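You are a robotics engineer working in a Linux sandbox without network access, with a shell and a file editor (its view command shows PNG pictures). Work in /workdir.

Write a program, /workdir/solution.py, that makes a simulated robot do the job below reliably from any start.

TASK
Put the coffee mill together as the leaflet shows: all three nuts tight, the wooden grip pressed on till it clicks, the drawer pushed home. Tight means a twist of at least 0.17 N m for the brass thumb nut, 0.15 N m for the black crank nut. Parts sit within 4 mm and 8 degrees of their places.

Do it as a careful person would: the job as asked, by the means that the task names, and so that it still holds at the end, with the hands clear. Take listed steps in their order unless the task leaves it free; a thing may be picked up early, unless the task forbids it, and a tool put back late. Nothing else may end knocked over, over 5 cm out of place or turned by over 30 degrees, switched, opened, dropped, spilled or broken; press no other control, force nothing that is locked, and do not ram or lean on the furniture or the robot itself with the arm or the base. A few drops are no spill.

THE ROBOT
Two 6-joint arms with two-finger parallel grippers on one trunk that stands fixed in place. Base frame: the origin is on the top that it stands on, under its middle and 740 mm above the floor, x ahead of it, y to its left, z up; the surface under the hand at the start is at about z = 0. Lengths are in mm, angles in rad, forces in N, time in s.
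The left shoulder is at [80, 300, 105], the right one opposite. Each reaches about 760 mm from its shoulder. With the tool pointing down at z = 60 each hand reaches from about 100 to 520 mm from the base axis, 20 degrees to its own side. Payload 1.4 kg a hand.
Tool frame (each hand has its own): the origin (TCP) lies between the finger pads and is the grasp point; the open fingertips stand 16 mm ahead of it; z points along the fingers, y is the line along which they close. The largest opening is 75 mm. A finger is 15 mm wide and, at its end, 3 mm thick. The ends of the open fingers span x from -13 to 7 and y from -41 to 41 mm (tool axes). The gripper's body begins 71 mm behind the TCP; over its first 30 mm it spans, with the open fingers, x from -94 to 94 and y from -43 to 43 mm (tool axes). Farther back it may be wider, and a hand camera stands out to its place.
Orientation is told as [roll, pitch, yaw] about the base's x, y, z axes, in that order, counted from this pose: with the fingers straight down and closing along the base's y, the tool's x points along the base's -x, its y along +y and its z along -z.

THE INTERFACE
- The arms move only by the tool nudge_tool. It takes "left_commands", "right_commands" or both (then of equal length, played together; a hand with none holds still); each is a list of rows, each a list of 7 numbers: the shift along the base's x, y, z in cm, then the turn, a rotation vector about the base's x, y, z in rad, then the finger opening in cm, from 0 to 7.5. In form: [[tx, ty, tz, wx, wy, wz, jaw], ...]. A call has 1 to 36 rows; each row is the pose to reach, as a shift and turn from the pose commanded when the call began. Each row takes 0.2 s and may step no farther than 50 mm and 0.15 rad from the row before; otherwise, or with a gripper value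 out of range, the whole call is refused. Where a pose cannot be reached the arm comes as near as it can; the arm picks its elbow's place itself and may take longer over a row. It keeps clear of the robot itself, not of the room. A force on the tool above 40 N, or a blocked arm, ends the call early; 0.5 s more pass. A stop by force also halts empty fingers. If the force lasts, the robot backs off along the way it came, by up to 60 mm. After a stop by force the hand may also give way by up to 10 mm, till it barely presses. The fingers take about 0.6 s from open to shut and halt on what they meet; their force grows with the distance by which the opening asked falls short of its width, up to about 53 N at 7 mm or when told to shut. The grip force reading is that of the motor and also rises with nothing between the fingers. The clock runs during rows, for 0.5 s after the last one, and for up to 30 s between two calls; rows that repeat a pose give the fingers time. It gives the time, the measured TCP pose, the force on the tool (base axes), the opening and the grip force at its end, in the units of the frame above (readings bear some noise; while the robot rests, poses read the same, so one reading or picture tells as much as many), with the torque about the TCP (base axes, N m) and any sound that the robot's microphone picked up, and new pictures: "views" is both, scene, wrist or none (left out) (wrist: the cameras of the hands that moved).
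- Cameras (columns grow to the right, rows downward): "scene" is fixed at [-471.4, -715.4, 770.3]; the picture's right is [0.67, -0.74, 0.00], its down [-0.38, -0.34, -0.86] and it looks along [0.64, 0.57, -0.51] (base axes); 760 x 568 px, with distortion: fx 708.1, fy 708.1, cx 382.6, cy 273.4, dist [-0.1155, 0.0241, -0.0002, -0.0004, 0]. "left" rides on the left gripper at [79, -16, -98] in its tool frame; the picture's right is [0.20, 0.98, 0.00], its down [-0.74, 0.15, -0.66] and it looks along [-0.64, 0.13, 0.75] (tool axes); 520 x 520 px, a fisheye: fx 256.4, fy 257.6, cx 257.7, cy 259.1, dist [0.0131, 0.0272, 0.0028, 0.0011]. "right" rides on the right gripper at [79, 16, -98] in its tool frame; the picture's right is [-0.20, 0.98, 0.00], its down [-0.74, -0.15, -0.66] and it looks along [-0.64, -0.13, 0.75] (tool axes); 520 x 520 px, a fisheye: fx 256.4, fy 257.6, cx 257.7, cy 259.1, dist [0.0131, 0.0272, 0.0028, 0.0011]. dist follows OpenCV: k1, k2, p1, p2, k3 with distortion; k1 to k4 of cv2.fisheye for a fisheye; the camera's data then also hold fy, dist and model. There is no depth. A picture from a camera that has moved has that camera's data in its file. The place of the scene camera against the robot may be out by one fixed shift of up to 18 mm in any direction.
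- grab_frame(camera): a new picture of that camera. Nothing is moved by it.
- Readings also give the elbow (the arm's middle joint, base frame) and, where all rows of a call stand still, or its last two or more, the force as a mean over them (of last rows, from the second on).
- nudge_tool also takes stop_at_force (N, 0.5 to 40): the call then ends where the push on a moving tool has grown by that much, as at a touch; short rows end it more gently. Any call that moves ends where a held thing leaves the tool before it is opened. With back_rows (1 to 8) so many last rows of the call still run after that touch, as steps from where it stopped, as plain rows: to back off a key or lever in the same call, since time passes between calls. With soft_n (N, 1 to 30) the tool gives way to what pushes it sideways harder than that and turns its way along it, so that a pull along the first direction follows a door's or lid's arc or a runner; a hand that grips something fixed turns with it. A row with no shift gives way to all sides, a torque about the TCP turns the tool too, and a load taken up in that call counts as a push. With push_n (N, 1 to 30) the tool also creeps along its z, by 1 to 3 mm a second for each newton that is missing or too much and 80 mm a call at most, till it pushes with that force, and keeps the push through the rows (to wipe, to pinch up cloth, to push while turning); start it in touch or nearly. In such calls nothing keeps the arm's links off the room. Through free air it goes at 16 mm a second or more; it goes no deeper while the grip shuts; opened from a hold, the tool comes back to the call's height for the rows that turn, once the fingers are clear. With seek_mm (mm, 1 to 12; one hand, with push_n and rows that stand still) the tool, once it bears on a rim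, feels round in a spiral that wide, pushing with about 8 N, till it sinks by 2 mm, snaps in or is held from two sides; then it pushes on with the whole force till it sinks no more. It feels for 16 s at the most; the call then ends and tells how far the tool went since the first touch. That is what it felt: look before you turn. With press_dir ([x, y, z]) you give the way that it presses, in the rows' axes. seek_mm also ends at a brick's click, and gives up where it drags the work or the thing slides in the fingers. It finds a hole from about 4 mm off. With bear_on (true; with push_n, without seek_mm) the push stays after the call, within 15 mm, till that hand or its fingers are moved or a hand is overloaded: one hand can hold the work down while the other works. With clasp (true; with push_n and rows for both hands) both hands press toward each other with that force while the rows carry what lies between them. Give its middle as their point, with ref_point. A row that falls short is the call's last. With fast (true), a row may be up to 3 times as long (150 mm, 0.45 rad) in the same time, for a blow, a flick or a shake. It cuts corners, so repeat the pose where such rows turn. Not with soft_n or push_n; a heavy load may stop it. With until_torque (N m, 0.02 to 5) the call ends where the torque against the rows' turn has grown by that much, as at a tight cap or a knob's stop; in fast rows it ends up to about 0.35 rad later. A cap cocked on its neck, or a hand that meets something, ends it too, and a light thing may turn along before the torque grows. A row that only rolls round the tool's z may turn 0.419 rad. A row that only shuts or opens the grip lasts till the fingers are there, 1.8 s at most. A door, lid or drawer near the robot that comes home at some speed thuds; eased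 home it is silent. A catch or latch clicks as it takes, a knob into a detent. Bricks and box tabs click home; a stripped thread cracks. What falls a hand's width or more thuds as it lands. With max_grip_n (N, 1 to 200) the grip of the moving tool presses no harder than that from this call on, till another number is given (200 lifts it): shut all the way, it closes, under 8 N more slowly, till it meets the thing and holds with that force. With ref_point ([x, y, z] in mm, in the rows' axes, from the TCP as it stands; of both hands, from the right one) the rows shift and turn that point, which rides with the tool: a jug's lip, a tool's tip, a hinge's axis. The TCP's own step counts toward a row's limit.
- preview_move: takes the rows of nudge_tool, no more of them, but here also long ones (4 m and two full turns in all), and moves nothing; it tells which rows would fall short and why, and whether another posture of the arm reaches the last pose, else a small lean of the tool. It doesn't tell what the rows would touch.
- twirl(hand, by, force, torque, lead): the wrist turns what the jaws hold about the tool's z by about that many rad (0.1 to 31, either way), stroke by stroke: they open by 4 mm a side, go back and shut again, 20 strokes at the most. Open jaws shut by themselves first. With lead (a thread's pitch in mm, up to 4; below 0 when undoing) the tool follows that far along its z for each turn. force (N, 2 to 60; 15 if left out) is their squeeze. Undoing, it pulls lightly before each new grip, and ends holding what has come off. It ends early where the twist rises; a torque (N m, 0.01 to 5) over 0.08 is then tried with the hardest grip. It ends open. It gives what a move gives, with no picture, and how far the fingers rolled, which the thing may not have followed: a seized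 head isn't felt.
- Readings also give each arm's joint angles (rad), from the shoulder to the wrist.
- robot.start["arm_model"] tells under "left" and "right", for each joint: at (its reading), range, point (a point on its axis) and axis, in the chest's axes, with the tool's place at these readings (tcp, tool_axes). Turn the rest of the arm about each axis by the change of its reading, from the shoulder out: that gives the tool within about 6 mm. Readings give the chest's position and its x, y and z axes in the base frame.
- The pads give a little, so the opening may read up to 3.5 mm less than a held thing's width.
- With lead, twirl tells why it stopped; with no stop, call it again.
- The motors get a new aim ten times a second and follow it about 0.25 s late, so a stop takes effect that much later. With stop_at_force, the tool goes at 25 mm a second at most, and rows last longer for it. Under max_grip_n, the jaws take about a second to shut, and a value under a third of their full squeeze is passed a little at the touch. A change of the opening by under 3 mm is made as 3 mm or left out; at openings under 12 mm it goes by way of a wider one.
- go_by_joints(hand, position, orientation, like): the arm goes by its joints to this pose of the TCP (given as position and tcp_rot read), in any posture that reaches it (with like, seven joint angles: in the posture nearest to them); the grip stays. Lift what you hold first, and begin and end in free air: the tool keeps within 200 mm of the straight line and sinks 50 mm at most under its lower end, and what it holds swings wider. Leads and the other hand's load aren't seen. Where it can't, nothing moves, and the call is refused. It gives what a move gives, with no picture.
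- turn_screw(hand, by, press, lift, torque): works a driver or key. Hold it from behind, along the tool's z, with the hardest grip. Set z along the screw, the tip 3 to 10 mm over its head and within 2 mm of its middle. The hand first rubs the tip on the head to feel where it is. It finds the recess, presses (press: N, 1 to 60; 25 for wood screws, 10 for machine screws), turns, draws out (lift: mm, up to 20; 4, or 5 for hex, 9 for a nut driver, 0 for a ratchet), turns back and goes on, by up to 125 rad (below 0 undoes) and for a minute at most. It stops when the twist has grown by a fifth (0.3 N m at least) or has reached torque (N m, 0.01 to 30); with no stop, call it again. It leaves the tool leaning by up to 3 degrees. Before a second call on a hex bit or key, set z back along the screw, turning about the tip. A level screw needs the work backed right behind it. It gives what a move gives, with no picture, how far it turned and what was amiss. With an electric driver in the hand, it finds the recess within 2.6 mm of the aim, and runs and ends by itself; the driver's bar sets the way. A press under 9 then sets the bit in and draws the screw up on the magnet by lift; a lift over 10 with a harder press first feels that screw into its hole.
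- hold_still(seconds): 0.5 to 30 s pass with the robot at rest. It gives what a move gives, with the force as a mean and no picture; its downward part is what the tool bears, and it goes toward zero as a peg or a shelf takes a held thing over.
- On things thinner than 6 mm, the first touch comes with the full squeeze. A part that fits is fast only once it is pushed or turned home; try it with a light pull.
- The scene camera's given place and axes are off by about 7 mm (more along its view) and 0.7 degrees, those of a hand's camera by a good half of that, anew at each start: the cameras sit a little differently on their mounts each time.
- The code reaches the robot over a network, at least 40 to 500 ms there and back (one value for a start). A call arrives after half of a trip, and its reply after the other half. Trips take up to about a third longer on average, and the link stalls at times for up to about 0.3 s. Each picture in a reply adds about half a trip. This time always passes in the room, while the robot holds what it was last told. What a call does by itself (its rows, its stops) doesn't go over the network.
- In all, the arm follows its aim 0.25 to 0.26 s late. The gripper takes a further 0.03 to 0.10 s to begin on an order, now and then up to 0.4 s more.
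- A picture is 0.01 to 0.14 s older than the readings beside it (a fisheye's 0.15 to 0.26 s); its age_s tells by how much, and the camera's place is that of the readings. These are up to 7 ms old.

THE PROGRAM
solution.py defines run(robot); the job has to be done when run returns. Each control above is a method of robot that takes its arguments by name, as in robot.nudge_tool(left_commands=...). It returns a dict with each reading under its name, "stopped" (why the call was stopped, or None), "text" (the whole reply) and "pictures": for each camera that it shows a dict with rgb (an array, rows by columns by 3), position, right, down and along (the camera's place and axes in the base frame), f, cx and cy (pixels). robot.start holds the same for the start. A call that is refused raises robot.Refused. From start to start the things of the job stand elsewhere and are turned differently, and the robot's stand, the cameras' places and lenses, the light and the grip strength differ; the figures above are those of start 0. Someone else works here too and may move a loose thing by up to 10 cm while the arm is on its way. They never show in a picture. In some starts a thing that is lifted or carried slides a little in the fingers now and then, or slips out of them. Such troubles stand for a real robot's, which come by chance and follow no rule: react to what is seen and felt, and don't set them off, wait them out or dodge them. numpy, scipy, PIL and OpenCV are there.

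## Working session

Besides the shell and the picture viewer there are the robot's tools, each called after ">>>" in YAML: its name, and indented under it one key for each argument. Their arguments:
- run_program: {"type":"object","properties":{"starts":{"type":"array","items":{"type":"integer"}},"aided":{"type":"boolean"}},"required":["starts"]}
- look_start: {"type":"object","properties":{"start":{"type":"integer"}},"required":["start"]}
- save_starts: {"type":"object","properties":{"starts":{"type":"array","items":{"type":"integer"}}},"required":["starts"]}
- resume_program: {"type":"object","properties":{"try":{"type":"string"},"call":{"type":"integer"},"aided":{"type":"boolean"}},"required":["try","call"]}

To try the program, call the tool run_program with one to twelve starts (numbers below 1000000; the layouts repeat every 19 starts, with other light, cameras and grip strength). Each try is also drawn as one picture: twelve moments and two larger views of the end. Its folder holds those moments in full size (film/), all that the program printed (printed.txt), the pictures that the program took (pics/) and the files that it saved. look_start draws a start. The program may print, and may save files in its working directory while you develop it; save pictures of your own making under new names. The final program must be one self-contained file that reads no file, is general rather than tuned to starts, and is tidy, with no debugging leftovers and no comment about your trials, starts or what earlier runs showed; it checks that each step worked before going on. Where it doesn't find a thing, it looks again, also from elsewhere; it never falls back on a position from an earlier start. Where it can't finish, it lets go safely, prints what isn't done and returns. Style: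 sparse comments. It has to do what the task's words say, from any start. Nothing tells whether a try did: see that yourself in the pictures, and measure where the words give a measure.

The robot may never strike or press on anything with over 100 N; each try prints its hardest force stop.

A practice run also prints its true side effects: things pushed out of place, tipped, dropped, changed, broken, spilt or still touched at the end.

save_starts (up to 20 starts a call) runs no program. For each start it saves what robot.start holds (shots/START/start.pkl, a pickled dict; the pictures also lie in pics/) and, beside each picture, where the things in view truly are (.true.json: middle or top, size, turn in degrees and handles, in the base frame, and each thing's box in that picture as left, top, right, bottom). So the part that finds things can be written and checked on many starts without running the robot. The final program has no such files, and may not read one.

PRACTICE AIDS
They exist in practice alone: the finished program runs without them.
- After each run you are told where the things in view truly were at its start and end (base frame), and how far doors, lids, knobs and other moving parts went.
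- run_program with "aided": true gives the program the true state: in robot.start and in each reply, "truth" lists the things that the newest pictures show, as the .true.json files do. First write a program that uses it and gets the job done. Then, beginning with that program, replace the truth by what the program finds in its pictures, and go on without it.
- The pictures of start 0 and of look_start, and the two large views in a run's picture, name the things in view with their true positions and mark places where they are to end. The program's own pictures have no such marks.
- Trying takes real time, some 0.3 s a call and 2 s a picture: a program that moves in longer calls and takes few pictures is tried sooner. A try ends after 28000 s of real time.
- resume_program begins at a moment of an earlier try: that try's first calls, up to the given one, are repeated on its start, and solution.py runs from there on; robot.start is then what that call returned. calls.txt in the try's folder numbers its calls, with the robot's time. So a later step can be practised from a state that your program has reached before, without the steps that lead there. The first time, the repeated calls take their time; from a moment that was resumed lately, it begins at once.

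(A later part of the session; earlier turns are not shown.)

```bash
cd /workdir/dev; cat find.py view.py; cat seg.sh; cat st; cat lg
```

```text
# Colour against the table's as (light, red, blue): the mean, then the lower triangle of its spread.
MATERIALS = dict(
    table=(-0.06, 0.00, 0.00, 0.25, 0.000, 0.030, 0.003, 0.010, 0.020),
    board=(0.27, 0.325, -0.08, 0.19, -0.014, 0.020, 0.024, -0.014, 0.025),
    beech=(-0.27, 0.44, -0.22, 0.30, -0.037, 0.036, 0.058, -0.058, 0.056),
    maple=(0.09, 0.41, -0.23, 0.20, -0.014, 0.020, 0.035, -0.020, 0.028),
    walnut=(-0.50, 0.53, -0.11, 0.27, -0.021, 0.040, 0.062, -0.047, 0.041),
    copper=(-0.85, 0.82, -0.58, 0.46, -0.153, 0.093, 0.141, -0.059, 0.139),
    brass=(-0.13, 0.43, -0.74, 0.36, -0.075, 0.041, 0.230, -0.115, 0.114),
    black=(-0.80, 0.22, 0.15, 0.28, -0.005, 0.028, 0.012, -0.017, 0.032),
    steel=(-0.30, 0.26, 0.04, 0.33, -0.028, 0.045, 0.061, -0.070, 0.039),
    white=(0.36, 0.22, 0.12, 0.29, -0.011, 0.024, 0.020, -0.015, 0.024))

# Materials, the tilts at which it can rest, and its symmetry about z (degrees).
LOOKS = dict(
    body=(['walnut'], [0], 90), leaflet=(['white'], [0], 360), dish=(['black', 'white'], [0], 0),
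    hopper=(['copper'], [0], 180), drawer=(['beech', 'maple', 'walnut'], [0], 360), cover=(['black'], [0, 180], 0),
    spindle=(['steel', 'black', 'white'], [0, 97], 0), ring=(['steel', 'black', 'white'], [0, 180, 22], 0), crank=(['steel', 'white'], [0], 360),
    nut=(['brass'], [0, 180, 90, 54], 0), washer=(['brass'], [0], 0), cap=(['black'], [0, 180, 96, 60], 0),
    bush=(['white'], [0, 180, 90, 63], 0), grip=(['maple'], [0, 78, 54], 0))

Found = namedtuple('Found', 'pose merit edge colour')


def material_map(view, names):
    if view.materials is None:
        c = np.float32(view.colour).transpose(2, 0, 1)
        odds = []
        for light, red, blue, a, b, d, e, f, g in MATERIALS.values():
            u = (c[2] - light) / a
            v = (c[0] - red - b * u) / d
            w = (c[1] - blue - e * u - f * v) / g
            odds.append(np.float32(1 / (a * d * g)) / (1 + (u * u + v * v + w * w) / 5) ** 4)
        view.materials = dict(zip(MATERIALS, np.uint8(odds * (250 / (sum(odds) + 0.5)) + 0.5)))
    return sum(view.materials[name] for name in names)


def share(views, names, P):
    """How much of these materials the views see at the points; what the mill hides is left out."""
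    total, weight = np.zeros((2, *P.shape[:-1]))
    for view in views:
        L = apply(inv(view.C), P)
        uv, far = view.lens.project(L), np.linalg.norm(L, axis=-1)
        w = view.sees(uv, far) * (200 / far) ** 3
        total += w * sample(material_map(view, names), uv) / 250
        weight += w if 'walnut' in names else w * (1 - 0.8 * sample(material_map(view, ['walnut']), uv) / 250)
    return total / (weight + 0.02)


@lru_cache(None)
def probes(name):
    """Points within the thing, and points just beside it."""
    shape = SHAPES[name]
    gap = 3 + shape.radius / 20
    P = np.random.default_rng(1).uniform(shape.low - 2 * gap, np.minimum(shape.high, [300, 300, 110]) + 2 * gap, (60000, 3))
    off = np.min([Obstacles([item]).distances(P)[0] for item in BULK[name]], 0)
    within = shape.inside(P) & (P[:, 2] < 110)
    return P[within][:90], P[(off > gap) & (off < 2 * gap)][:130]


def rests(name):
    """The ways it can lie on a level top, its middle above the origin."""
    shape, (_, tilts, period) = SHAPES[name], LOOKS[name]
    for tilt in tilts:
        span = period if tilt in (0, 180) else 360
        for yaw in np.arange(0, max(span, 1), np.clip(420 / shape.radius, 4, 24)):
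            R = rz(np.radians(yaw)) @ ry(np.radians(tilt))
            yield (tilt, yaw // 90), pose(R, [*-(R @ shape.middle)[:2], -(shape.corners @ R[2]).min()])


def best_views(views, point, count):
    near = [(np.linalg.norm(point - v.C[:3, 3]), k) for k, v in enumerate(views)]
    return [views[k] for far, k in sorted(near) if views[k].sees(views[k].pixels(point), far - 10)
            and not any(shape.hides(apply(inv(views[k].C @ U), [point]), inv(U)[:3, 3])[0] for shape, U in views[k].screens)][:count]


def refine(name, T, views, prior, reaches=(5, 3, 2)):
    shape = SHAPES[name]
    about, inward = apply(T, shape.middle), [inv(view.C) for view in views]
    f = fit([(view, shape) for view in views], lambda x: [Ci @ moved(T, x, about) for Ci in inward], prior, reaches=reaches)
    T = moved(T, f.x, about)
    within, beside = (apply(T, P) for P in probes(name))
    colour = share(views, LOOKS[name][0], within).mean() - 0.5 * share(views, LOOKS[name][0], beside).mean()
    edge = (f.score * f.seen).sum() / (f.seen.sum() + 10)
    odd = np.sum((f.x / prior)[2:5] ** 2)
    return Found(T, (edge - 0.2) * np.sqrt(f.seen.sum()) * np.sqrt(max(colour, 0.01)) * np.exp(-odd / 60), edge, colour)


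def columns(low, high, step):
    return np.stack(np.meshgrid(np.arange(low[0], high[0], step), np.arange(low[1], high[1], step), [0.0], indexing='ij'), -1)[:, :, 0]


def hot_spots(name, views, world, low, high, count):
    """Places where the thing's colour fills its footprint but not the surroundings."""
    radius, (within, beside) = SHAPES[name].radius, probes(name)
    cell = max(radius / 14, 4)
    grid = columns(low, high, cell)
    grid[..., 2] = world.support(grid) + within[:, 2].mean()
    colour, heat = share(views, LOOKS[name][0], grid).astype(np.float32), 0
    bins = (np.arange(-int(radius / cell) - 4, int(radius / cell) + 6) - 0.5) * cell
    for _, T in rests(name):
        inner, outer = (np.histogram2d(*apply(T, P)[:, :2].T, bins)[0] for P in (within, beside))
        outer *= inner == 0
        kernel = cv2.GaussianBlur(inner / inner.sum() - outer / outer.sum(), (3, 3), 0.5)
        heat = np.maximum(heat, cv2.filter2D(colour, -1, kernel, borderType=cv2.BORDER_REPLICATE))
    taken = world.taken(name)
    heat *= np.array([taken.distances(row).min(0) for row in grid]) > within[:, :2].std(0).min()
    heat *= (grid[..., 2] < TOP) | ('walnut' not in LOOKS[name][0])
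    spots, least = [], 0.2 * heat.max()
    while len(spots) < count and heat.max() > least:
        spots.append(grid.reshape(-1, 3)[heat.argmax()])
        heat[np.linalg.norm((grid - spots[-1])[..., :2], axis=2) < 0.8 * radius] = 0
    return spots


def guesses_at(name, views, world, centre):
    """Resting poses near a spot, rated by colour: the best of each tilt and heading."""
    shape, (within, beside) = SHAPES[name], probes(name)
    cell = float(np.clip(shape.radius / 14, 2.5, 10))
    play = int(shape.radius * 0.3 / cell + 3)
    half, rise = play + int((1.1 * shape.radius + 7) / cell + 1), max(cell, 4)
    floor = columns(centre - half * cell, centre + (half + 0.5) * cell, cell)
    base = TOP * (world.support(centre) == TOP)
    heights = np.arange(0, min(shape.high[2], 110) + 30, rise)
    volume = share(views, LOOKS[name][0], floor[:, :, None] + (base + heights[:, None]) * UP)
    at = np.argwhere(np.ones((2 * play + 1,) * 2)) + half - play
    ground, best = world.support(floor[at[:, 0], at[:, 1]]), {}
    for group, T in rests(name):
        score = 0
        for P, sign in ((apply(T, within), 1), (apply(T, beside), -0.8)):
            P = P[P[:, 2] > 0]
            i = np.clip(at[:, None] + np.rint(P[:, :2] / cell).astype(int), 0, 2 * half)
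            k = np.clip(np.rint((ground[:, None] - base + P[:, 2]) / rise).astype(int), 0, len(heights) - 1)
            score = score + sign * volume[i[..., 0], i[..., 1], k].mean(1)
        k = score.argmax()
        if score[k] > best.get(group, (-1,))[0]:
            best[group] = score[k], shifted(T, floor[tuple(at[k])] + ground[k] * UP)
    return sorted(best.values(), key=lambda guess: -guess[0] - 0.25 * (abs(guess[1][2, 2]) > 0.99))


def search(name, views, world, low, high, hints=(), spots=10):
    """The poses between two corners on the table at which the thing may lie, best first."""
    shape, found = SHAPES[name], []

    def tried(T, near):
        if not near:
            return 0
        close = np.linalg.norm(near[0].C[:3, 3] - T[:3, 3]) < 14 * shape.radius
        reaches = (13, 9, 6, 4, 2) if close and shape.radius > 20 else (9, 6, 4, 2) if close else (6, 4, 2)
        f = refine(name, T, near[:5], world.leeway(name, T), reaches)
        if np.mean(world.taken(name).distances(apply(f.pose, probes(name)[0])).min(0) < -1) > 0.15:
            return 0
        found.append(f)
        return f.edge

    for T in hints:
        tried(T, best_views(views, apply(T, shape.middle), 5))
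    for centre in hot_spots(name, views, world, low, high, spots):
        near = best_views(views, centre, 8)
        guesses = guesses_at(name, near, world, centre) if near else []
        best = 0
        for k, (score, T) in enumerate(guesses[:16]):
            if score > 0.1 and (k < 4 or best > 0.25):
                best = max(best, tried(T, near))
        if best > 0.5:
            break
    best = max(found, key=lambda f: f.merit, default=None)
    if best and best.edge < 0.55 and world.leeway(name, best.pose)[3] > 0.1:
        centre = apply(best.pose, shape.middle)
        for way in np.arange(6) * np.pi / 3:
            tried(moved(best.pose, np.r_[UP, 0.12 * rz(way)[:, 0]], centre), best_views(views, centre, 5))
    return sorted(found, key=lambda f: -f.merit)


def find_leaflet(views, world):
    """It stands beyond the boards, where the table's colour gives way to its white."""
    mid, cell = (world.boards[0][:3, 3] + world.boards[1][:3, 3]) / 2, 6.0
    grid = columns(mid + [60, -420, 0], mid + [420, 420, 0], cell)
    votes = (0.5 - share(views, ['table', 'board'], grid)).astype(np.float32)
    around, best = columns([-40 * cell] * 2, [40.5 * cell] * 2, cell), []
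    for yaw in np.arange(-2.3, -0.8, 0.04):
        x, y, _ = np.moveaxis(around @ rz(yaw), -1, 0)
        under, about = (np.abs(x) < 210) & (np.abs(y - 20) < 20), (np.abs(x) < 240) & (np.abs(y) < 40)
        score = cv2.filter2D(votes, -1, (2.0 * under - about).astype(np.float32) / about.sum(), borderType=cv2.BORDER_CONSTANT)
        best.append((score.max(), *grid.reshape(-1, 3)[score.argmax(), :2], yaw))
    score, *place = max(best)
    T = flat(*place) @ pose(p=(0, 96.5, 0))
    return refine('leaflet', T, best_views(views, apply(T, (0, -96, 20)), 10), vec(8, 8, 0.5, 0.003, 0.003, 0.04), (8, 5, 3))


def face_studs(T, views):
    """Of the mill's two ways to stand square, the one whose studs the views show."""
    def rating(U):
        f = fit([(view, SHAPES['body']) for view in views], lambda x: [inv(view.C) @ moved(U, x) for view in views],
                [1, 1, 0.5, 0.003, 0.003, 0.01], reaches=(3, 2))
        return (f.score - 0.3) @ f.seen

    return max((T, T @ pose(rz(np.pi / 2))), key=rating)


def facing(T, eye):
    return unit(apply(inv(T), eye) - [0, -57, 22])[1] * -1


def shows_opening(T, view):
    """Whether the mill's side at -y has the drawer's opening; None if the view cannot tell."""
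    middle, sides = ([(x, -57.2, z) for x in xs for z in (15, 19, 23)] for xs in ((-14, -7, 0, 7, 14), (-48, -40, 40, 48)))
    uv = [view.pixels(apply(T, P)) for P in (middle, sides)]
    if facing(T, view.C[:3, 3]) < 0.3 or not all(view.sees(a).all() for a in uv):
        return None
    inner, outer = (np.median(sample(np.float32(view.colour[..., 0]), a)) for a in uv)
    #D note('opening', inner, outer)
    return None if outer < 0.3 or 0.06 < outer - inner < 0.13 else bool(outer - inner > 0.1)
ROWS = 372
GAIN = 64


class View:
    """The part of a hand camera's picture that its gripper leaves free, with the camera's pose and the colour gradients."""

    def __init__(self, pic, C):
        self.lens, self.C = Lens(pic), C
        #D self.rgb = np.array(pic['rgb'])[..., :3]
        smooth = cv2.GaussianBlur(np.float32(pic['rgb'])[:ROWS, :, :3], (0, 0), 0.8)
        self.gx, self.gy = (np.rint(cv2.Sobel(smooth, -1, k, 1 - k, scale=GAIN / 8)).astype(np.int16) for k in (1, 0))
        self.level = np.int16(GAIN * (cv2.GaussianBlur(smooth.mean(2), (0, 0), 1.5) + 25))
        w = smooth.shape[1]
        y, x = np.mgrid[:ROWS, :w]
        self.valid = (x > 2) & (y > 2) & (x < w - 3) & (y < ROWS - 3) & (np.hypot(x - w / 2, y - w / 2) < 0.555 * w)
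        self.depth = np.int16(self.valid * 10000)
        r, g, b = np.log(smooth + 4).transpose(2, 0, 1)
        self.colour = np.float16(np.dstack([r - g, b - g, g]))
        self.clipped = smooth[..., :2] > 228
        grip = np.log(np.mean(pic['rgb'][400:480, 200:320], (0, 1)) + 1)
        self.grey = grip[0] - grip[1]
        self.screens, self.materials = [], None

    def on_plane(self, uv, z):
        rays = self.lens.rays(uv) @ self.C[:3, :3].T
        return self.C[:3, 3] + rays * (z - self.C[2, 3]) / np.minimum(rays[..., 2:], -1e-3)

    def balance(self, table):
        """Sets the colours against that of the table top, which it measures if enough of it is in view."""
        uv = np.argwhere(self.valid[::5, ::5])[:, ::-1] * 5
        x, y, _ = self.on_plane(uv, 0).T
        colour = np.float32(self.colour[uv[:, 1], uv[:, 0]][(np.abs(x - 290) < 290) & (np.abs(y) < 600)])
        green = colour[(colour[:, 0] < self.grey - 0.12) & (colour[:, 2] > 3.9)]
        if len(green) > 250:
            table = np.median(green[green[:, 2] > np.percentile(green[:, 2], 30)], 0)
        red, blue, light = (self.colour - np.float32(table)).transpose(2, 0, 1)
        # An overexposed pixel is given the hue of pale wood or white that its blue suggests.
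        blue = np.where(self.clipped[..., 1], np.minimum(blue, 0.12), blue)
        red = np.where(self.clipped[..., 0], np.maximum(red, np.minimum(0.28 - blue / 2, 0.42)), red)
        self.colour = np.float16(np.dstack([red, blue, light]))
        return table

    def mask_hand(self, mount, gap):
        """Notes for each pixel how far the camera sees before its own hand is in the way."""
        top, bottom = 180, 366
        y, x = np.mgrid[top:bottom:2, :self.depth.shape[1]:2]
        rays = self.lens.rays(np.stack([x, y], -1) + 0.5) @ mount[:3, :3].T
        near = np.full(x.shape, 1e4, np.float32)
        for sign in (1, -1):
            eye, ray = mount[:3, 3] * [1, sign, 1] - [0, gap / 2, 0], rays * [1, sign, 1]
            for part in FINGER.solids:
                slope = ray @ part.planes[:, :3].T + 1e-9
                t = (0.6 - part.planes[:, 3] - part.planes[:, :3] @ eye) / slope
                enter, leave = np.where(slope < 0, t, 0).max(-1), np.where(slope > 0, t, 1e4).min(-1)
                near = np.where(enter < leave, np.minimum(near, enter + 3), near)
        near = cv2.erode(np.kron(near, np.ones((2, 2))).astype(np.float32), np.ones((3, 3), np.uint8))
        self.depth[top:bottom] = np.minimum(self.depth[top:bottom], near[:, :self.depth.shape[1]] + 0.5)
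        self.depth[bottom:] = 0
        self.valid = self.depth > 1e3

    def sees(self, uv, far=1e3):
        h, w = self.depth.shape
        row, col = np.clip(uv[..., 1] + 0.5, 0, h - 1).astype(int), np.clip(uv[..., 0] + 0.5, 0, w - 1).astype(int)
        return self.depth[row, col] > far

    def pixels(self, P):
        return self.lens.project(apply(inv(self.C), P))

    def outline(self, shape, T, others=(), px=3.0):
        """Visible edge samples of a shape whose pose in the camera's frame is T."""
        eye = inv(T)[:3, 3]
        step = px * np.linalg.norm(eye - shape.middle) / self.lens.f[0]
        P, D, kind, index = shape.edges(eye, step)
        Q = apply(T, P)
        uv = self.lens.project(Q)
        along = self.lens.project(Q + 0.1 * D @ T[:3, :3].T) - uv
        size = np.linalg.norm(along, axis=1)
        far = np.linalg.norm(Q, axis=1)
        keep = self.sees(uv, far) & (Q[:, 2] > 5) & (size * far > 0.03 * self.lens.f[0])
        for other, U in [*others, *self.screens]:
            if other is not shape and keep.any():
                Ui = inv(U)
                keep[keep] = ~other.hides(apply(Ui, Q[keep]), Ui[:3, 3])
        along = along[keep] / size[keep, None]
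        return Outline(P[keep], uv[keep], np.c_[-along[:, 1], along[:, 0]], kind[keep], far[keep], index[keep], step)

    def across(self, uv, normal):
        """Gradient across the edge, and how far it stands out as an edge of that direction (0 to 1)."""
        gx, gy = sample(self.gx, uv), sample(self.gy, uv)
        nx, ny = normal[..., :1], normal[..., 1:]
        g2, t2 = ((gx * nx + gy * ny) ** 2).sum(-1), ((gy * nx - gx * ny) ** 2).sum(-1)
        contrast = g2 / (0.055 * sample(self.level, uv)) ** 2
        return np.sqrt(g2) / GAIN, contrast / (1 + contrast) * (g2 / (g2 + t2 + 1e-6)) ** 3

    def peaks(self, line, reach):
        s = np.arange(-reach - 1.0, reach + 2)
        uv = line.uv[:, None] + line.normal[:, None] * s[:, None]
        g, quality = self.across(uv, line.normal[:, None])
        a, b, c = g[:, :-2], g[:, 1:-1], g[:, 2:]
        top = (b > a) & (b >= c) & self.sees(uv[:, 1:-1], line.far[:, None])
        place = s[1:-1] + np.where(top, 0.5 * (a - c) / np.minimum(a - 2 * b + c, -1e-6), 0)
        return place, top * quality[:, 1:-1] * np.sqrt(b / (g.max(1, keepdims=True) + 1e-6))


Outline = namedtuple('Outline', 'points uv normal kind far index step')
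Fit = namedtuple('Fit', 'x cov score seen')


def sample(image, uv):
    flat = np.ascontiguousarray(uv, np.float32).reshape(-1, 2)
    if not len(flat):
        return np.zeros(uv.shape[:-1] + image.shape[2:], np.float32)
    grid = np.resize(flat, (-(-len(flat) // 256), 256, 2))
    out = cv2.remap(image, grid, None, cv2.INTER_LINEAR, borderMode=cv2.BORDER_REPLICATE)
    return np.float32(out.reshape((-1,) + image.shape[2:])[:len(flat)].reshape(uv.shape[:-1] + image.shape[2:]))


def moved(T, x, about=None):
    """T shifted by x[:3] and turned by x[3:] about a point (outer axes)."""
    R, c = rot(x[3:6]), T[:3, 3] if about is None else about
    return pose(R @ T[:3, :3], R @ (T[:3, 3] - c) + c + x[:3])


def match(place, quality, shift, width):
    gap = place - shift[:, None]
    w = quality * np.exp(-0.5 * (gap / width) ** 2)
    total = w.sum(1)
    return (w * place).sum(1) / (total + 1e-9), total / (total + 0.2), total


def fit(items, poses, prior, x=None, reaches=(7, 4, 2, 2)):
    """Edge fit of the (view, shape) items; poses(x) gives their poses in the cameras' frames."""
    prior = np.asarray(prior, float)
    info = np.diag(prior ** -2.0) if prior.ndim == 1 else np.linalg.inv(prior)
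    n = len(info)
    x = np.zeros(n) if x is None else np.array(x, float)
    H, score, seen = info, np.zeros(len(items)), np.zeros(len(items), int)
    for reach in reaches:
        Ts, nudged = poses(x), [poses(x + 1e-4 * e) for e in np.eye(n)]
        J, found, owner, weight = [], [], [], []
        for k, (view, shape) in enumerate(items):
            others = [(s, T) for (v, s), T in zip(items, Ts) if v is view]
            line = view.outline(shape, Ts[k], others)
            dT = np.array([U[k][:3] for U in nudged])
            uv = view.lens.project(line.points @ dT[:, :, :3].transpose(0, 2, 1) + dT[:, None, :, 3])
            J.append(((uv - line.uv) * line.normal).sum(-1).T / 1e-4)
            found.append(view.peaks(line, reach))
            owner.append(np.full(len(line.uv), k))
            weight.append(np.where(line.kind == 2, 1.0, 0.4))
        J, owner, weight = np.vstack(J), np.concatenate(owner), np.concatenate(weight)
        place, quality = (np.vstack(a) for a in zip(*found))
        dx = np.zeros(n)
        for width in np.geomspace(max(reach / 1.6, 1.0), max(reach / 4, 0.7), 8):
            target, w, _ = match(place, quality, J @ dx, width)
            w = w * weight / (2.5 * width ** 2)
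            H = info + J.T @ (J * w[:, None])
            dx = np.linalg.solve(H, J.T @ (w * target) - info @ x)
        x = x + dx
        support = np.minimum(match(place, quality, J @ dx, 0.8)[2], 1)
        seen = np.bincount(owner, minlength=len(items))
        score = np.bincount(owner, support * weight, len(items)) / (np.bincount(owner, weight, len(items)) + 1e-6)
    return Fit(x, np.linalg.inv(H), score, seen)
seg () 
{ 
    a=$(grep "===== $2 " ../runs/044_start$1/log.txt | sed 's/^\[\([0-9]*\)\].*/\1/');
    b=$(grep "===== $(($2+1)) " ../runs/044_start$1/log.txt | sed 's/^\[\([0-9]*\)\].*/\1/');
    ./lg 044_start$1 ${3:-130} $a ${b:-9999} | grep -v "HELD UP\|checkpoint\|=====\|guesses\|locate"
}
#!/bin/bash
# st RUNPREFIX: per step: calls/held-ups
for d in /workdir/runs/$1*/; do [ -f $d/log.txt ] && awk -v d=$(basename $d) '/=====/{n=substr($1,2)+0; if(name!="")s=s" "name":"n-n0 (h?"h"h:"") (t?"T"t:""); name=$4=="first"?"nut1":$4=="second"?"nut2":$4=="finding"?"sv":$5=="nut"?"cap":$4; n0=n;h=0;t=0} /HELD UP/{h++} /TROUBLE/{t++} /^\[/{m=substr($1,2)+0} END{print substr(d,10) s" "name":"m-n0 (h?"h"h:"") (t?"T"t:"")}' $d/log.txt; done
#!/bin/bash
# lg RUN [width] [from] [to]: log without obs lines (OBS=1 keeps them)
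cat /workdir/runs/$1*/log.txt | sed 's/np.float64//g; s/  */ /g; s/\.00//g; s/stopped in row \([0-9]*\) (\(left\|right\) hand)/stop\1/' | awk -v a=${3:-0} -v b=${4:-99999} '/^\[[0-9]+\]/{n=substr($1,2)+0} n>=a&&n<=b' | { [ -n "$OBS" ] && cat || grep -v -E "\] obs |slipped"; } | grep -v "turn [1-9].*None" | cut -c1-${2:-200}
```

```bash
cd /workdir/dev; source seg.sh; ./st 044; echo; seg 144 6 150
```

```text
133 sv:22 ring:15 spindle:186h1T6
134 sv:22 ring:15 spindle:16 hopper:26 nut1:68T6
144 sv:22 ring:16 spindle:16 hopper:25 nut1:96 nut2:116 bush:46h8 cover:18 crank:20 washer:13 cap:138h1 wooden:28 pointing:8 drawer:82T6
145 sv:22 ring:15 spindle:16 hopper:24 nut1:114h5 nut2:110h2 bush:63h12 cover:26h2 crank:21 washer:14 cap:180h8T1 wooden:33h1 pointing:8 drawer:84T1
146 sv:22 ring:16 spindle:17 hopper:45h9 nut1:114 nut2:95 bush:28 cover:16 crank:24 washer:84h18T1 cap:153T1 wooden:33 pointing:8 drawer:51h3
147 sv:23 ring:16 spindle:17 hopper:25 nut1:168T1 nut2:141h16T6
148 sv:22 ring:16 spindle:18 hopper:21 nut1:99h2 nut2:141h1 bush:36 cover:20 crank:20 washer:27h4 cap:170 wooden:46T1 pointing:8 drawer:72h1T1
149 sv:22 ring:15 spindle:19 hopper:53h13 nut1:95 nut2:50T6
150 sv:22 ring:15h1 spindle:20h1 hopper:29 nut1:111 nut2:122T1 bush:26 cover:16 crank:23 washer:26h3 cap:199 wooden:90h14 pointing:14 drawer:34h1
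151 sv:22 ring:15 spindle:19 hopper:28 nut1:115h1 nut2:111 bush:93h1T1 cover:17 crank:22 washer:82h18T1 cap:158 wooden:46T1 pointing:7 drawer:34h1

[291] restart 0.34 [0.11 0.15 0.27 0.18 0.36 0.34 0.24]
[291] check nut2 0.62 [-0.16 -1.02 1.24] 1.30 [([257 14 98] [89 108] 144 0) ([345 113 98] [89 108] 56 0)]
[293] spindle top [-2.92 -1.26] [([301 64 118] [62 173] -96 0) ([301 64 49] [0 97] -177 0)]
[295] plan bush right 5.81 30 30 [ 4.2 0. 24.28]
[299] gripped bush 22.60 23.90 [3.17 2.91 0.54][ 0.4 -1. 0.4]
[299] in hand [-0.29 -0.49 2.26][ 1.1 -0.2 0.5] -0.34
[301] at mill 0.52
[302] watch left [-126.3 121.28 3.52] [-0.11 -0.2 -0.97]
[302] cross [0.35 0.75] [ 0.91 0.26 -1.08][-0.2 0.4 -0.1] -1.43
[303] at [-2.41 1.07 52.41] 0.09 [-3.30 -2.80 -1.30] [([300 66 186] [177 195] 1 2)]
[304] peck 47 [-0.9 -0.38] [-0.31 -1.04 42.94] None
[305] sink 42.94 41.73 None
[306] at [-1.25 0.58 27.1 ] 0.97 [4.20 2.80 0.40] [([301 66 161] [152 170] 1 2)]
[307] peck 25 [-0.73 -0.3 ] [-0.62 -0.86 20.01] None
[308] peck 9.50 [0. 0.] [-1.45 0.56 6.9 ] None
[309] sink 6.90 6.39 None
[310] at [-0.35 0.82 6.39] 1.19 [3.20 0.40 4.80] [([301 65 141] [132 150] 1 1)]
[311] push on 9.50 [0. 0.] [-0.63 0.97 6.14] None
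[312] at [-0.38 0.62 6.27] 0.71 [3.70 -1.30 5.10] [([301 65 141] [132 150] 1 1)]
[313] peck 9.50 [0. 0.] [-0.74 0.75 7.02] None
[314] sink 7.02 6.58 None
[316] cross [0.39 0.54] [-0.27 -0.09 0.09][-0.2 -0.7 -0.1] 0.24
[316] at [-0.94 0.74 6.28] 0.18 [2.50 -0.30 6] [([301 65 141] [132 150] 1 2)]
[317] push on 9.50 [0. 0.] [-0.37 0.43 5.39] None
[318] at [-0.48 0.42 5.9 ] 0.69 [-0.10 -3.80 4.40] [([301 65 141] [132 150] 1 1)]
[319] peck 9.50 [-0.52 0.48] [-2.98 1.69 8.25] None
[320] sink 8.25 8.06 None
[321] at [-3.33 2.46 7.84] 1.22 [2.10 -2.70 6.70] [([298 67 143] [134 152] 2 1)]
[322] push on 9.50 [ 1.4 -0.99] [-0.24 0.35 7.89] None
[324] cross [0.41 0.55] [-0.17 0.17 -0.77][-0.2 -2.2 -0.1] -0.55
[324] at [-2.44 1.58 8.34] 1.01 [-3.10 -2.50 2] [([299 66 143] [134 151] 2 1)]
[325] peck 9.50 [ 3.07 -1.04] [ 1.59 -0.17 8.69] None
[326] sink 8.69 7.14 None
[327] sink 7.14 6.13 None
[328] at [0.05 0.72 6.49] 2.75 [0 -2.30 5.30] [([302 65 141] [132 150] 3 2)]
[329] push on 9.50 [ 2.5 -1.78] [-0.42 0.57 7.18] None
[330] at [-0.13 0.4 6.19] 1.22 [3 0.40 3.20] [([301 65 140] [132 149] 3 1)]
[331] peck 9.50 [ 3.47 -2.39] [ 2.35 -1.73 6.74] None
[332] sink 6.74 2.04 None
[334] cross [0.47 0.59] [-0.49 0.03 -0.33][-0.1 -2.3 -0.1] 0.01
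[334] at [ 0.42 -0.6 2.06] 1.79 [-4.10 -1.90 -1.30] [([301 64 136] [128 145] 3 1)]
[337] check bush 0.90 [-0.04 -0.6 3.06] 2.18 [([301 64 135] [126 143] 3 0)]
```

```bash
cd /workdir/dev; source seg.sh; seg 151 6 150 | head -60
```

```text
[310] check nut2 0.53 [ 0.23 -0.53 0.52] 0.79 [([241 82 98] [89 108] 138 0) ([319 190 98] [89 108] 20 0)]
[313] spindle top [-7.32 0.05] [([280 136 118] [62 173] -141 0) ([280 136 49] [0 97] 10 0)]
[315] plan bush right 6.90 40.27 40 [ 5.92 0. 23.39]
[319] gripped bush 22.20 23.90 [ 2.29 2.47 -0.09][ 0.7 -0.7 0.5]
[319] in hand [3.56 0.23 0.7 ][-0.7 0.5 0.2] -0.53
[322] at mill 0.67
[323] watch left [-73.53 160.36 5.15] [-0.18 -0.03 -0.98]
[323] cross [0.49 0.69] [ 0.76 0.03 -0.66][0.2 0.8 0.1] -0.98
[324] at [-7.63 2.17 49.1 ] 0.42 [0.20 -1.10 -2.90] [([273 139 184] [175 193] -15 2)]
[325] peck 47 [-7.52 0.18] [-5.33 1.63 45.53] None
[326] sink 45.53 45.03 None
[327] at [-4.83 6.28 45.73] 2.11 [3 2 4.20] [([275 143 181] [172 190] -15 2)]
[328] peck 47 [-8.86 -2.32] [-6.91 -1.73 44.56] None
[329] sink 44.56 40.75 None
[330] at [-8.04 -1.14 39.62] 2.56 [3.50 -4.70 9.50] [([272 136 175] [166 184] -15 1)]
[331] at [-8.16 -1.08 40.29] 2.37 [-4.50 -4.40 -2] [([272 136 176] [167 185] -15 1)]
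[333] at [-8.35 -0.95 40.46] 2.73 [-3 -4.30 -1.10] [([272 136 176] [167 185] -15 1)]
[334] at [-8.49 -0.05 44.75] 2.58 [-2.60 -1.80 -0.50] [([272 137 180] [171 189] -15 1)]
[335] at [-10.5 0.15 41.6 ] 2.47 [5 -5.50 11] [([270 137 177] [169 186] -15 1)]
[336] at [-11.35 -0.23 42.14] 2.26 [-2.80 -4.80 -0.70] [([269 137 178] [169 187] -15 1)]
[338] at [-11.56 -0.2 42.21] 2.76 [1.40 -2.50 2.60] [([269 137 178] [169 187] -15 2)]
[339] at [-12.83 0.09 44.14] 2.86 [-3.10 -3.30 -2.20] [([268 137 180] [171 189] -15 2)]
[340] at [-12.81 0.58 42.65] 2.53 [-3.40 -8.80 5.20] [([268 138 179] [170 187] -15 2)]
[341] at [-12.76 1.29 43.99] 2.01 [-4.10 -3.70 -1.90] [([268 138 180] [171 189] -15 1)]
[342] at [-8.04 3.23 37.82] 1.49 [-0.20 -0.50 2.20] [([272 140 173] [165 182] -15 1)]
[343] at [-6.29 3.41 41.91] 1.17 [-4.60 -3.90 -2.10] [([274 140 177] [169 186] -15 1)]
[344] at [-6.76 7.39 37.84] 2.43 [1.90 1.10 6] [([274 144 173] [165 182] -15 1)]
[345] at [-6.33 6.91 38. ] 2.13 [-3.30 -3.10 -1.40] [([274 143 173] [165 182] -15 1)]
[346] at [-10.57 4.02 37.8 ] 2.16 [3.30 3.60 5.90] [([269 140 174] [165 182] -14 0)]
[347] at [-10. 1.74 38.63] 1.51 [-4.10 -3.80 -0.90] [([270 139 174] [166 183] -14 1)]
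[348] at [-7.99 1.85 37.87] 1.41 [-2.80 -1.80 2] [([272 139 173] [165 182] -15 1)]
[349] at [-6.7 1.17 39.61] 0.86 [-3.70 -2.90 -1.90] [([273 138 175] [166 184] -15 2)]
[350] at [-7.75 6.32 38.05] 2.56 [3.80 2.10 6.10] [([273 143 174] [165 182] -14 1)]
[351] at [-7.37 5.14 38.1 ] 1.90 [-1.30 0.40 0.80] [([273 142 174] [165 182] -15 0)]
[352] at [-9.85 4.92 37.95] 2.62 [3.50 3.10 5.20] [([270 142 174] [165 182] -14 1)]
[353] at [-10.08 2.22 37.82] 1.66 [-2.20 -1.40 -0.50] [([270 139 174] [165 182] -14 0)]
[354] at [-8.16 5.72 37.94] 2.47 [-3.20 -2.10 2.70] [([272 142 174] [165 182] -15 0)]
[355] at [-7.71 3.61 38.12] 1.57 [-3.70 -3.10 -2.20] [([273 140 174] [165 182] -15 1)]
[356] at [-9.03 6.19 37.89] 2.47 [0.70 0.20 2.60] [([271 143 174] [165 182] -14 1)]
[357] at [-9.14 4.57 37.83] 1.64 [-2.10 -2.90 -1.70] [([271 142 174] [165 182] -15 0)]
[358] at [-9.07 4.22 37.85] 2 [-4.20 -3.20 2.60] [([271 141 174] [165 182] -14 0)]
[359] at [-7.41 3.34 40.31] 1.41 [-4.90 -4 -2.20] [([273 140 176] [167 184] -15 1)]
[360] at [-4.94 6.63 37.73] 1.83 [-2.30 -2 1.50] [([275 143 173] [165 182] -15 1)]
[361] at [-4.88 4.87 38.56] 0.78 [-4.60 -3.20 -2.10] [([276 142 174] [165 183] -15 1)]
[362] at [-9.03 5.52 37.84] 2.35 [0.10 0 3.20] [([271 142 174] [165 182] -15 0)]
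[363] at [-8.59 3.42 39.38] 1.53 [-4.60 -3.70 -1.90] [([272 140 175] [166 184] -15 1)]
[364] at [-6.73 7.2 37.9 ] 2.46 [2 2.20 7.40] [([274 144 173] [165 182] -14 1)]
[365] at [-5.44 4.96 39.38] 1.67 [-4.60 -3.20 -1.80] [([275 142 175] [166 184] -15 1)]
[366] at [-9.22 6.49 37.83] 2.43 [1.40 -0.20 4.20] [([271 143 174] [165 182] -14 0)]
[367] at [-8.81 4.79 38.11] 1.73 [-4.10 -3.70 -2] [([271 141 174] [165 182] -15 1)]
[367] TROUBLE the bush does not go down
[373] put down bush [-0.29 -1.26 6.47][-0.1 -0. -0.1] 0.21
[379] spindle top [ 1.25 -0.28] [([280 136 118] [62 173] -139 0) ([280 136 49] [0 97] 10 0)]
[381] plan bush left 5.05 29.58 30 [ 4.2 0. 24.28]
[386] gripped bush 22.60 23.90 [-1.7 -1.01 -0.97][0.1 0.9 0.5]
[386] in hand [ 0.83 0.08 -0.15][-0.5 -1.1 0.6] 0.26
[388] at mill 0.54
[389] watch right [ -81.32 -155.75 2.09] [-0.18 0.11 -0.98]
[389] cross [0.45 0.68] [ 1.49 -0.28 -1.5 ][0.1 1.2 0.1] -2.11
[390] at [ 1.57 -0.37 53.74] 0.18 [-1.20 0.80 -0.80] [([282 137 187] [178 196] 90 1)]
```

```bash
cd /workdir/runs/044_start151*/; ls | grep -E "^o03(1[23]|2[3-9]|3[0-9]|79|78)"; ls pics | grep -E "^03?(1[23]|23|33|38)" | head; cd /workdir/dev; cat mont.py
```

```text
o0313_find.pkl
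o0313_find_spindle.png
o0323_obs.pkl
o0323_obs_bush.png
o0324_obs.pkl
o0324_obs_bush.png
o0327_obs.pkl
o0327_obs_bush.png
o0330_obs.pkl
o0330_obs_bush.png
o0331_obs.pkl
o0331_obs_bush.png
o0333_obs.pkl
o0333_obs_bush.png
o0334_obs.pkl
o0334_obs_bush.png
o0335_obs.pkl
o0335_obs_bush.png
o0336_obs.pkl
o0336_obs_bush.png
o0338_obs.pkl
o0338_obs_bush.png
o0339_obs.pkl
o0339_obs_bush.png
o0379_find.pkl
o0379_find_spindle.png
012_right.json
012_right.png
013_right.json
013_right.png
023_left.json
023_left.png
033_left.json
033_left.png
import sys,cv2,numpy as np
def mont(ims,cols,out='/tmp/a.png',labels=None):
    h=max(i.shape[0] for i in ims); w=max(i.shape[1] for i in ims)
    rows=(len(ims)+cols-1)//cols
    M=np.zeros((rows*h,cols*w,3),np.uint8)
    for k,i in enumerate(ims):
        y,x=k//cols*h,k%cols*w
        M[y:y+i.shape[0],x:x+i.shape[1]]=i
        if labels: cv2.putText(M,str(labels[k]),(x+3,y+12),0,.42,(0,0,0),3); cv2.putText(M,str(labels[k]),(x+3,y+12),0,.42,(0,255,255),1)
    cv2.imwrite(out,M)
if __name__=='__main__':
    sc=float(sys.argv[1]); cols=int(sys.argv[2]); fs=sys.argv[3:]
    ims=[]
    for f in fs:
        i=cv2.imread(f)
        if i.shape[0]==520: i=cv2.rotate(i,cv2.ROTATE_180)
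        ims.append(cv2.resize(i,None,fx=sc,fy=sc,interpolation=cv2.INTER_AREA if sc<1 else cv2.INTER_CUBIC))
    mont(ims,cols,labels=[f.split('/')[-1][:-4] for f in fs])
```

```bash
cd /workdir/dev; d=$(ls -d ../runs/044_start151*/); python mont.py 1 3 $d/o0313_find_spindle.png $d/o0323_obs_bush.png $d/o0324_obs_bush.png $d/o0330_obs_bush.png $d/o0339_obs_bush.png $d/o0379_find_spindle.png; python -c "
import cv2; print(cv2.imread('/tmp/a.png').shape)"
```

```text
(960, 1440, 3)
```

View /tmp/a.png

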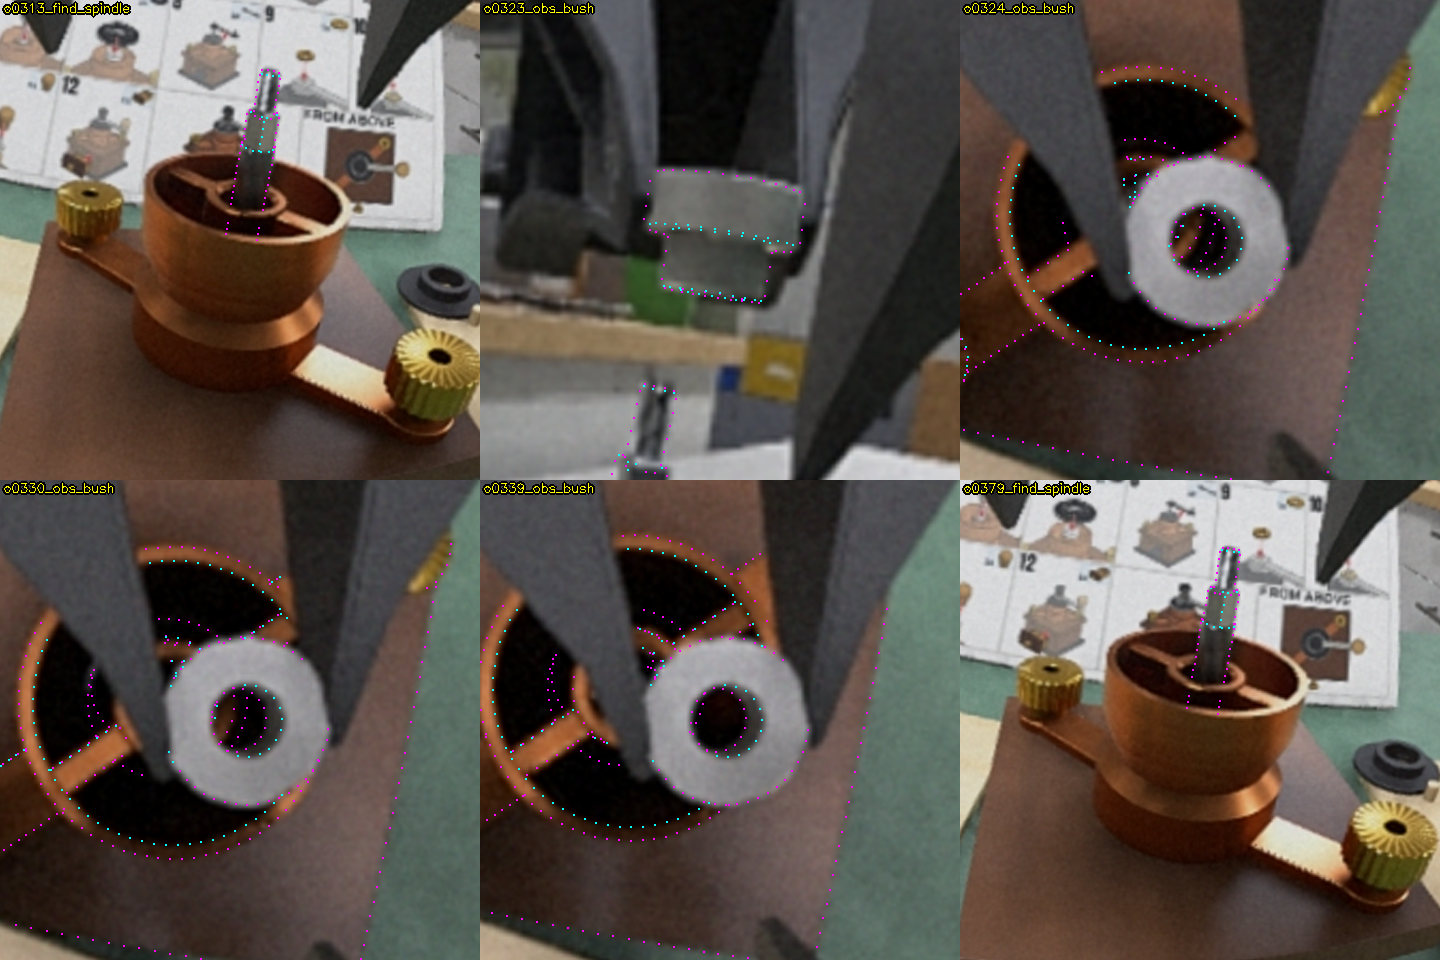

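```bash
cd /workdir/dev; source seg.sh; seg 146 3 140 | grep -v sink; echo; seg 149 3 140 | grep -v sink
```

```text
[55] check spindle 0.49 [ 0.22 -0.04 0.83] 0.76 [([320 124 118] [62 173] -129 0)]
[58] spindle top [11.07 -7.01] [([320 124 118] [62 173] -129 0) ([320 124 49] [0 97] -89 0)]
[59] plan hopper left 2.27 30.58 30 [-1.88 -1.09 50.36]
[63] gripped hopper 60.60 60.40 [-0.34 -0.04 -1.09][-0.2 -0. 0.2]
[63] in hand [-0.09 -0.26 0.27][ 0.1 0.7 -0.4] 0.11
[65] at mill 0.51
[66] watch right [ 99.15 -183.08 -51.48] [ 1. -0.09 -0. ]
[66] cross [0.46 0.54] [-0.26 -0.15 0.08][ 0.4 -0.5 0.2] 0.18
[67] at [11.84 -8.94 50.73] 0.71 [0.90 0.40 -2] [([332 115 160] [133 187] 136 1)]
[68] peck 44 [11.09 -6.98] [ 18. -11.63 47.46] None
[69] at [ 18.36 -13.51 47.58] 3.03 [1.60 -1 5.60] [([337 111 157] [127 187] 135 3)]
[70] peck 44 [ 8.59 -4.48] [16.25 -9.78 47.37] None
[71] at [16.73 -9.77 47.49] 2.48 [0.80 -1.90 5.40] [([336 114 157] [128 187] 135 2)]
[72] peck 44 [ 8.59 -4.48] [ 16.41 -11.09 47.69] None
[74] cross [0.47 0.52] [ 0.03 -0.01 -0.11][-0.1 -0. 0. ] -0.11
[74] at [ 17.52 -10.01 47.57] 2.60 [1.30 -0.90 5.20] [([337 114 157] [128 187] 136 2)]
[75] peck 44 [ 9.19 -4.48] [16.57 -9.63 47.51] None
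[76] at [ 16.71 -10.53 47.48] 2.26 [0.60 -0.40 5.90] [([336 114 157] [128 186] 135 2)]
[77] peck 44 [ 8.07 -4. ] [16.48 -9.84 47.5 ] None
[78] at [ 16.5 -10.36 47.63] 2.47 [1.80 -0.40 4.10] [([336 114 157] [128 187] 135 2)]
[79] peck 44 [ 8.66 -5.3 ] [ 16.55 -11.51 47.54] None
[81] cross [0.48 0.52] [-0.07 0.1 0.11][-0.2 -0. -0.1] 0.14
[81] at [ 18.27 -11.6 47.53] 2.96 [1 0 5.40] [([337 113 157] [127 187] 135 3)]
[82] peck 44 [ 9.16 -3.74] [ 18.41 -11.39 47.64] None
[83] at [ 18.65 -11.32 47.6 ] 3.24 [1.20 -1.20 5.40] [([338 113 157] [127 188] 135 3)]
[84] peck 44 [ 7.57 -4.66] [ 19.03 -11.16 47.49] None
[85] at [ 19.38 -11.05 47.8 ] 3.42 [1.40 -2.60 6.30] [([338 112 157] [127 188] 136 3)]
[86] peck 44 [ 9.56 -5.1 ] [ 20.07 -12.4 47.82] None
[88] cross [0.45 0.52] [-0.12 0.18 0.16][-0.3 -0. -0.1] 0.22
[88] at [ 19.82 -13.48 47.68] 3.41 [1 -1.20 5] [([339 110 157] [127 188] 135 3)]
[89] peck 44 [ 8.26 -3.26] [ 7.49 -2.49 39.17] None
[90] at [ 7.58 -3.44 25.48] 1.67 [1.10 -1.50 -1] [([329 120 136] [108 163] 135 1)]
[91] peck 23 [ 8.97 -5.66] [ 7.54 -5.25 20.78] None
[93] peck 12 [0. 0.] [-1.07 0.45 9.78] None
[97] at [-0.31 0.34 1.05] 0.64 [1.50 0.40 1.80] [([320 124 111] [84 138] 135 1)]
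[100] check hopper 0.52 [-0.03 -0.06 -0.11] 0.69 [([320 124 110] [84 136] 135 0)]

[56] check spindle 0.48 [ 0.32 -0.34 1.47] 1.21 [([260 120 118] [62 173] -166 0)]
[59] spindle top [ 9.48 -6.85] [([260 120 118] [62 173] -166 0) ([260 120 49] [0 97] -90 0)]
[60] plan hopper left 2.04 30.26 30 [ 2.1 -0.56 50.36]
[65] gripped hopper 58.80 60.40 [-0.03 0.61 -1.09][-0.3 0. 0.4]
[65] in hand [-0.22 0.19 -1.78][ 0.1 -0.1 0.6] 0.13
[67] at mill 0.59
[68] watch right [-216.24 -140.49 68.99] [ 0.64 -0.77 -0.04]
[68] cross [0.46 0.5 ] [-0.39 -0.05 0.21][ 0.1 -0.4 -0. ] 0.37
[69] at [13.58 -8.69 51.53] 0.53 [0.90 -1 -0.70] [([274 111 161] [135 187] 135 0)]
[70] peck 44 [ 9.46 -6.88] [ 14.01 -14.72 47.32] None
[71] at [ 14.74 -15.92 47.47] 3.01 [1 -0.70 5.80] [([275 105 157] [127 188] 135 3)]
[72] peck 44 [ 6.96 -4.38] [ 16.92 -12.03 47.3 ] None
[73] at [ 16.57 -13.37 47.31] 3.05 [1.10 -2.40 6.80] [([276 108 157] [127 188] 135 3)]
[74] peck 44 [ 6.96 -4.38] [ 16.41 -12.27 47.4 ] None
[76] cross [0.47 0.51] [ 0.06 -0.07 -0.19][ 0.1 -0. -0. ] -0.21
[76] at [ 17.37 -11.89 47.52] 3.01 [1.30 -0.30 5] [([277 109 157] [127 188] 136 3)]
[77] peck 44 [ 7.56 -4.38] [ 16.37 -14.2 47.4 ] None
[78] at [ 16.75 -13.92 47.43] 3.03 [2.30 0 6.60] [([277 107 157] [127 188] 136 3)]
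[79] peck 44 [ 6.43 -3.9 ] [ 16.69 -12.47 47.72] None
[80] at [ 17.08 -12.5 47.43] 2.95 [1.50 -1.60 5.90] [([277 109 157] [127 187] 135 3)]
[81] peck 44 [ 7.03 -5.2 ] [ 16.22 -14.09 47.32] None
[83] cross [0.48 0.51] [-0.13 -0.01 0.11][ 0.1 -0.1 -0. ] 0.15
[83] at [ 16.26 -14.35 47.44] 3.16 [2.40 -0.30 6] [([276 107 157] [127 188] 135 3)]
[84] peck 44 [ 7.52 -3.65] [ 18.18 -12.3 47.14] None
[85] at [ 18.08 -12.92 47.29] 2.93 [1.40 -1.10 8.50] [([278 108 157] [127 187] 135 3)]
[86] peck 44 [ 5.93 -4.57] [ 16.68 -14.55 47.21] None
[87] at [ 17.58 -14.47 47.42] 3.43 [1.20 -0.50 7.60] [([277 107 157] [127 188] 135 3)]
[88] peck 44 [ 7.93 -5. ] [ 18.89 -14.13 47.54] None
[90] cross [0.47 0.51] [-0. -0.03 0.02][ 0.1 0. -0. ] 0.02
[90] at [ 18.39 -15.02 47.4 ] 3.45 [2.10 -1.10 6] [([278 106 157] [127 188] 135 3)]
[91] peck 44 [ 6.63 -3.17] [ 18.4 -12.3 47.41] None
[92] at [ 19.05 -12.83 47.33] 3.61 [1.50 -1.30 7.30] [([278 109 157] [126 189] 135 4)]
[93] peck 44 [ 6.33 -5.6 ] [ 17.18 -15.52 47.28] None
[94] at [ 18. -14.48 47.31] 3.59 [2.30 -0.90 6.30] [([277 107 157] [126 188] 135 4)]
[95] peck 44 [ 8.35 -3.88] [ 19.15 -13.38 47.2 ] None
[97] cross [0.48 0.52] [-0.08 -0.02 0.04][ 0.1 -0.1 -0. ] 0.07
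[97] at [ 18.44 -14.72 47.32] 3.63 [0.90 -1.60 8.10] [([278 106 157] [126 188] 135 4)]
[98] peck 44 [ 5.49 -3.78] [ 16.86 -13.34 47.46] None
[99] at [ 18.5 -12.56 47.24] 3.42 [1.90 -0.30 6.70] [([278 109 157] [127 188] 136 3)]
[100] peck 44 [ 7.68 -5.92] [ 6.02 -7.82 39.48] None
[101] at [ 5.08 -4.85 26.94] 0.90 [2.30 -2.30 -0.70] [([267 114 137] [111 164] 135 0)]
[102] peck 23 [ 7.63 -5.59] [ 4.97 -5.72 21.34] None
[104] peck 12 [0. 0.] [-1.97 -0.6 9.42] None
[107] at [-0.68 -0.59 0.41] 0.44 [3.10 -0.40 2.10] [([259 120 110] [84 137] 135 1)]
[109] check hopper 0.54 [-0.48 -0.41 -0.02] 0.06 [([259 120 110] [84 136] 135 0)]
```

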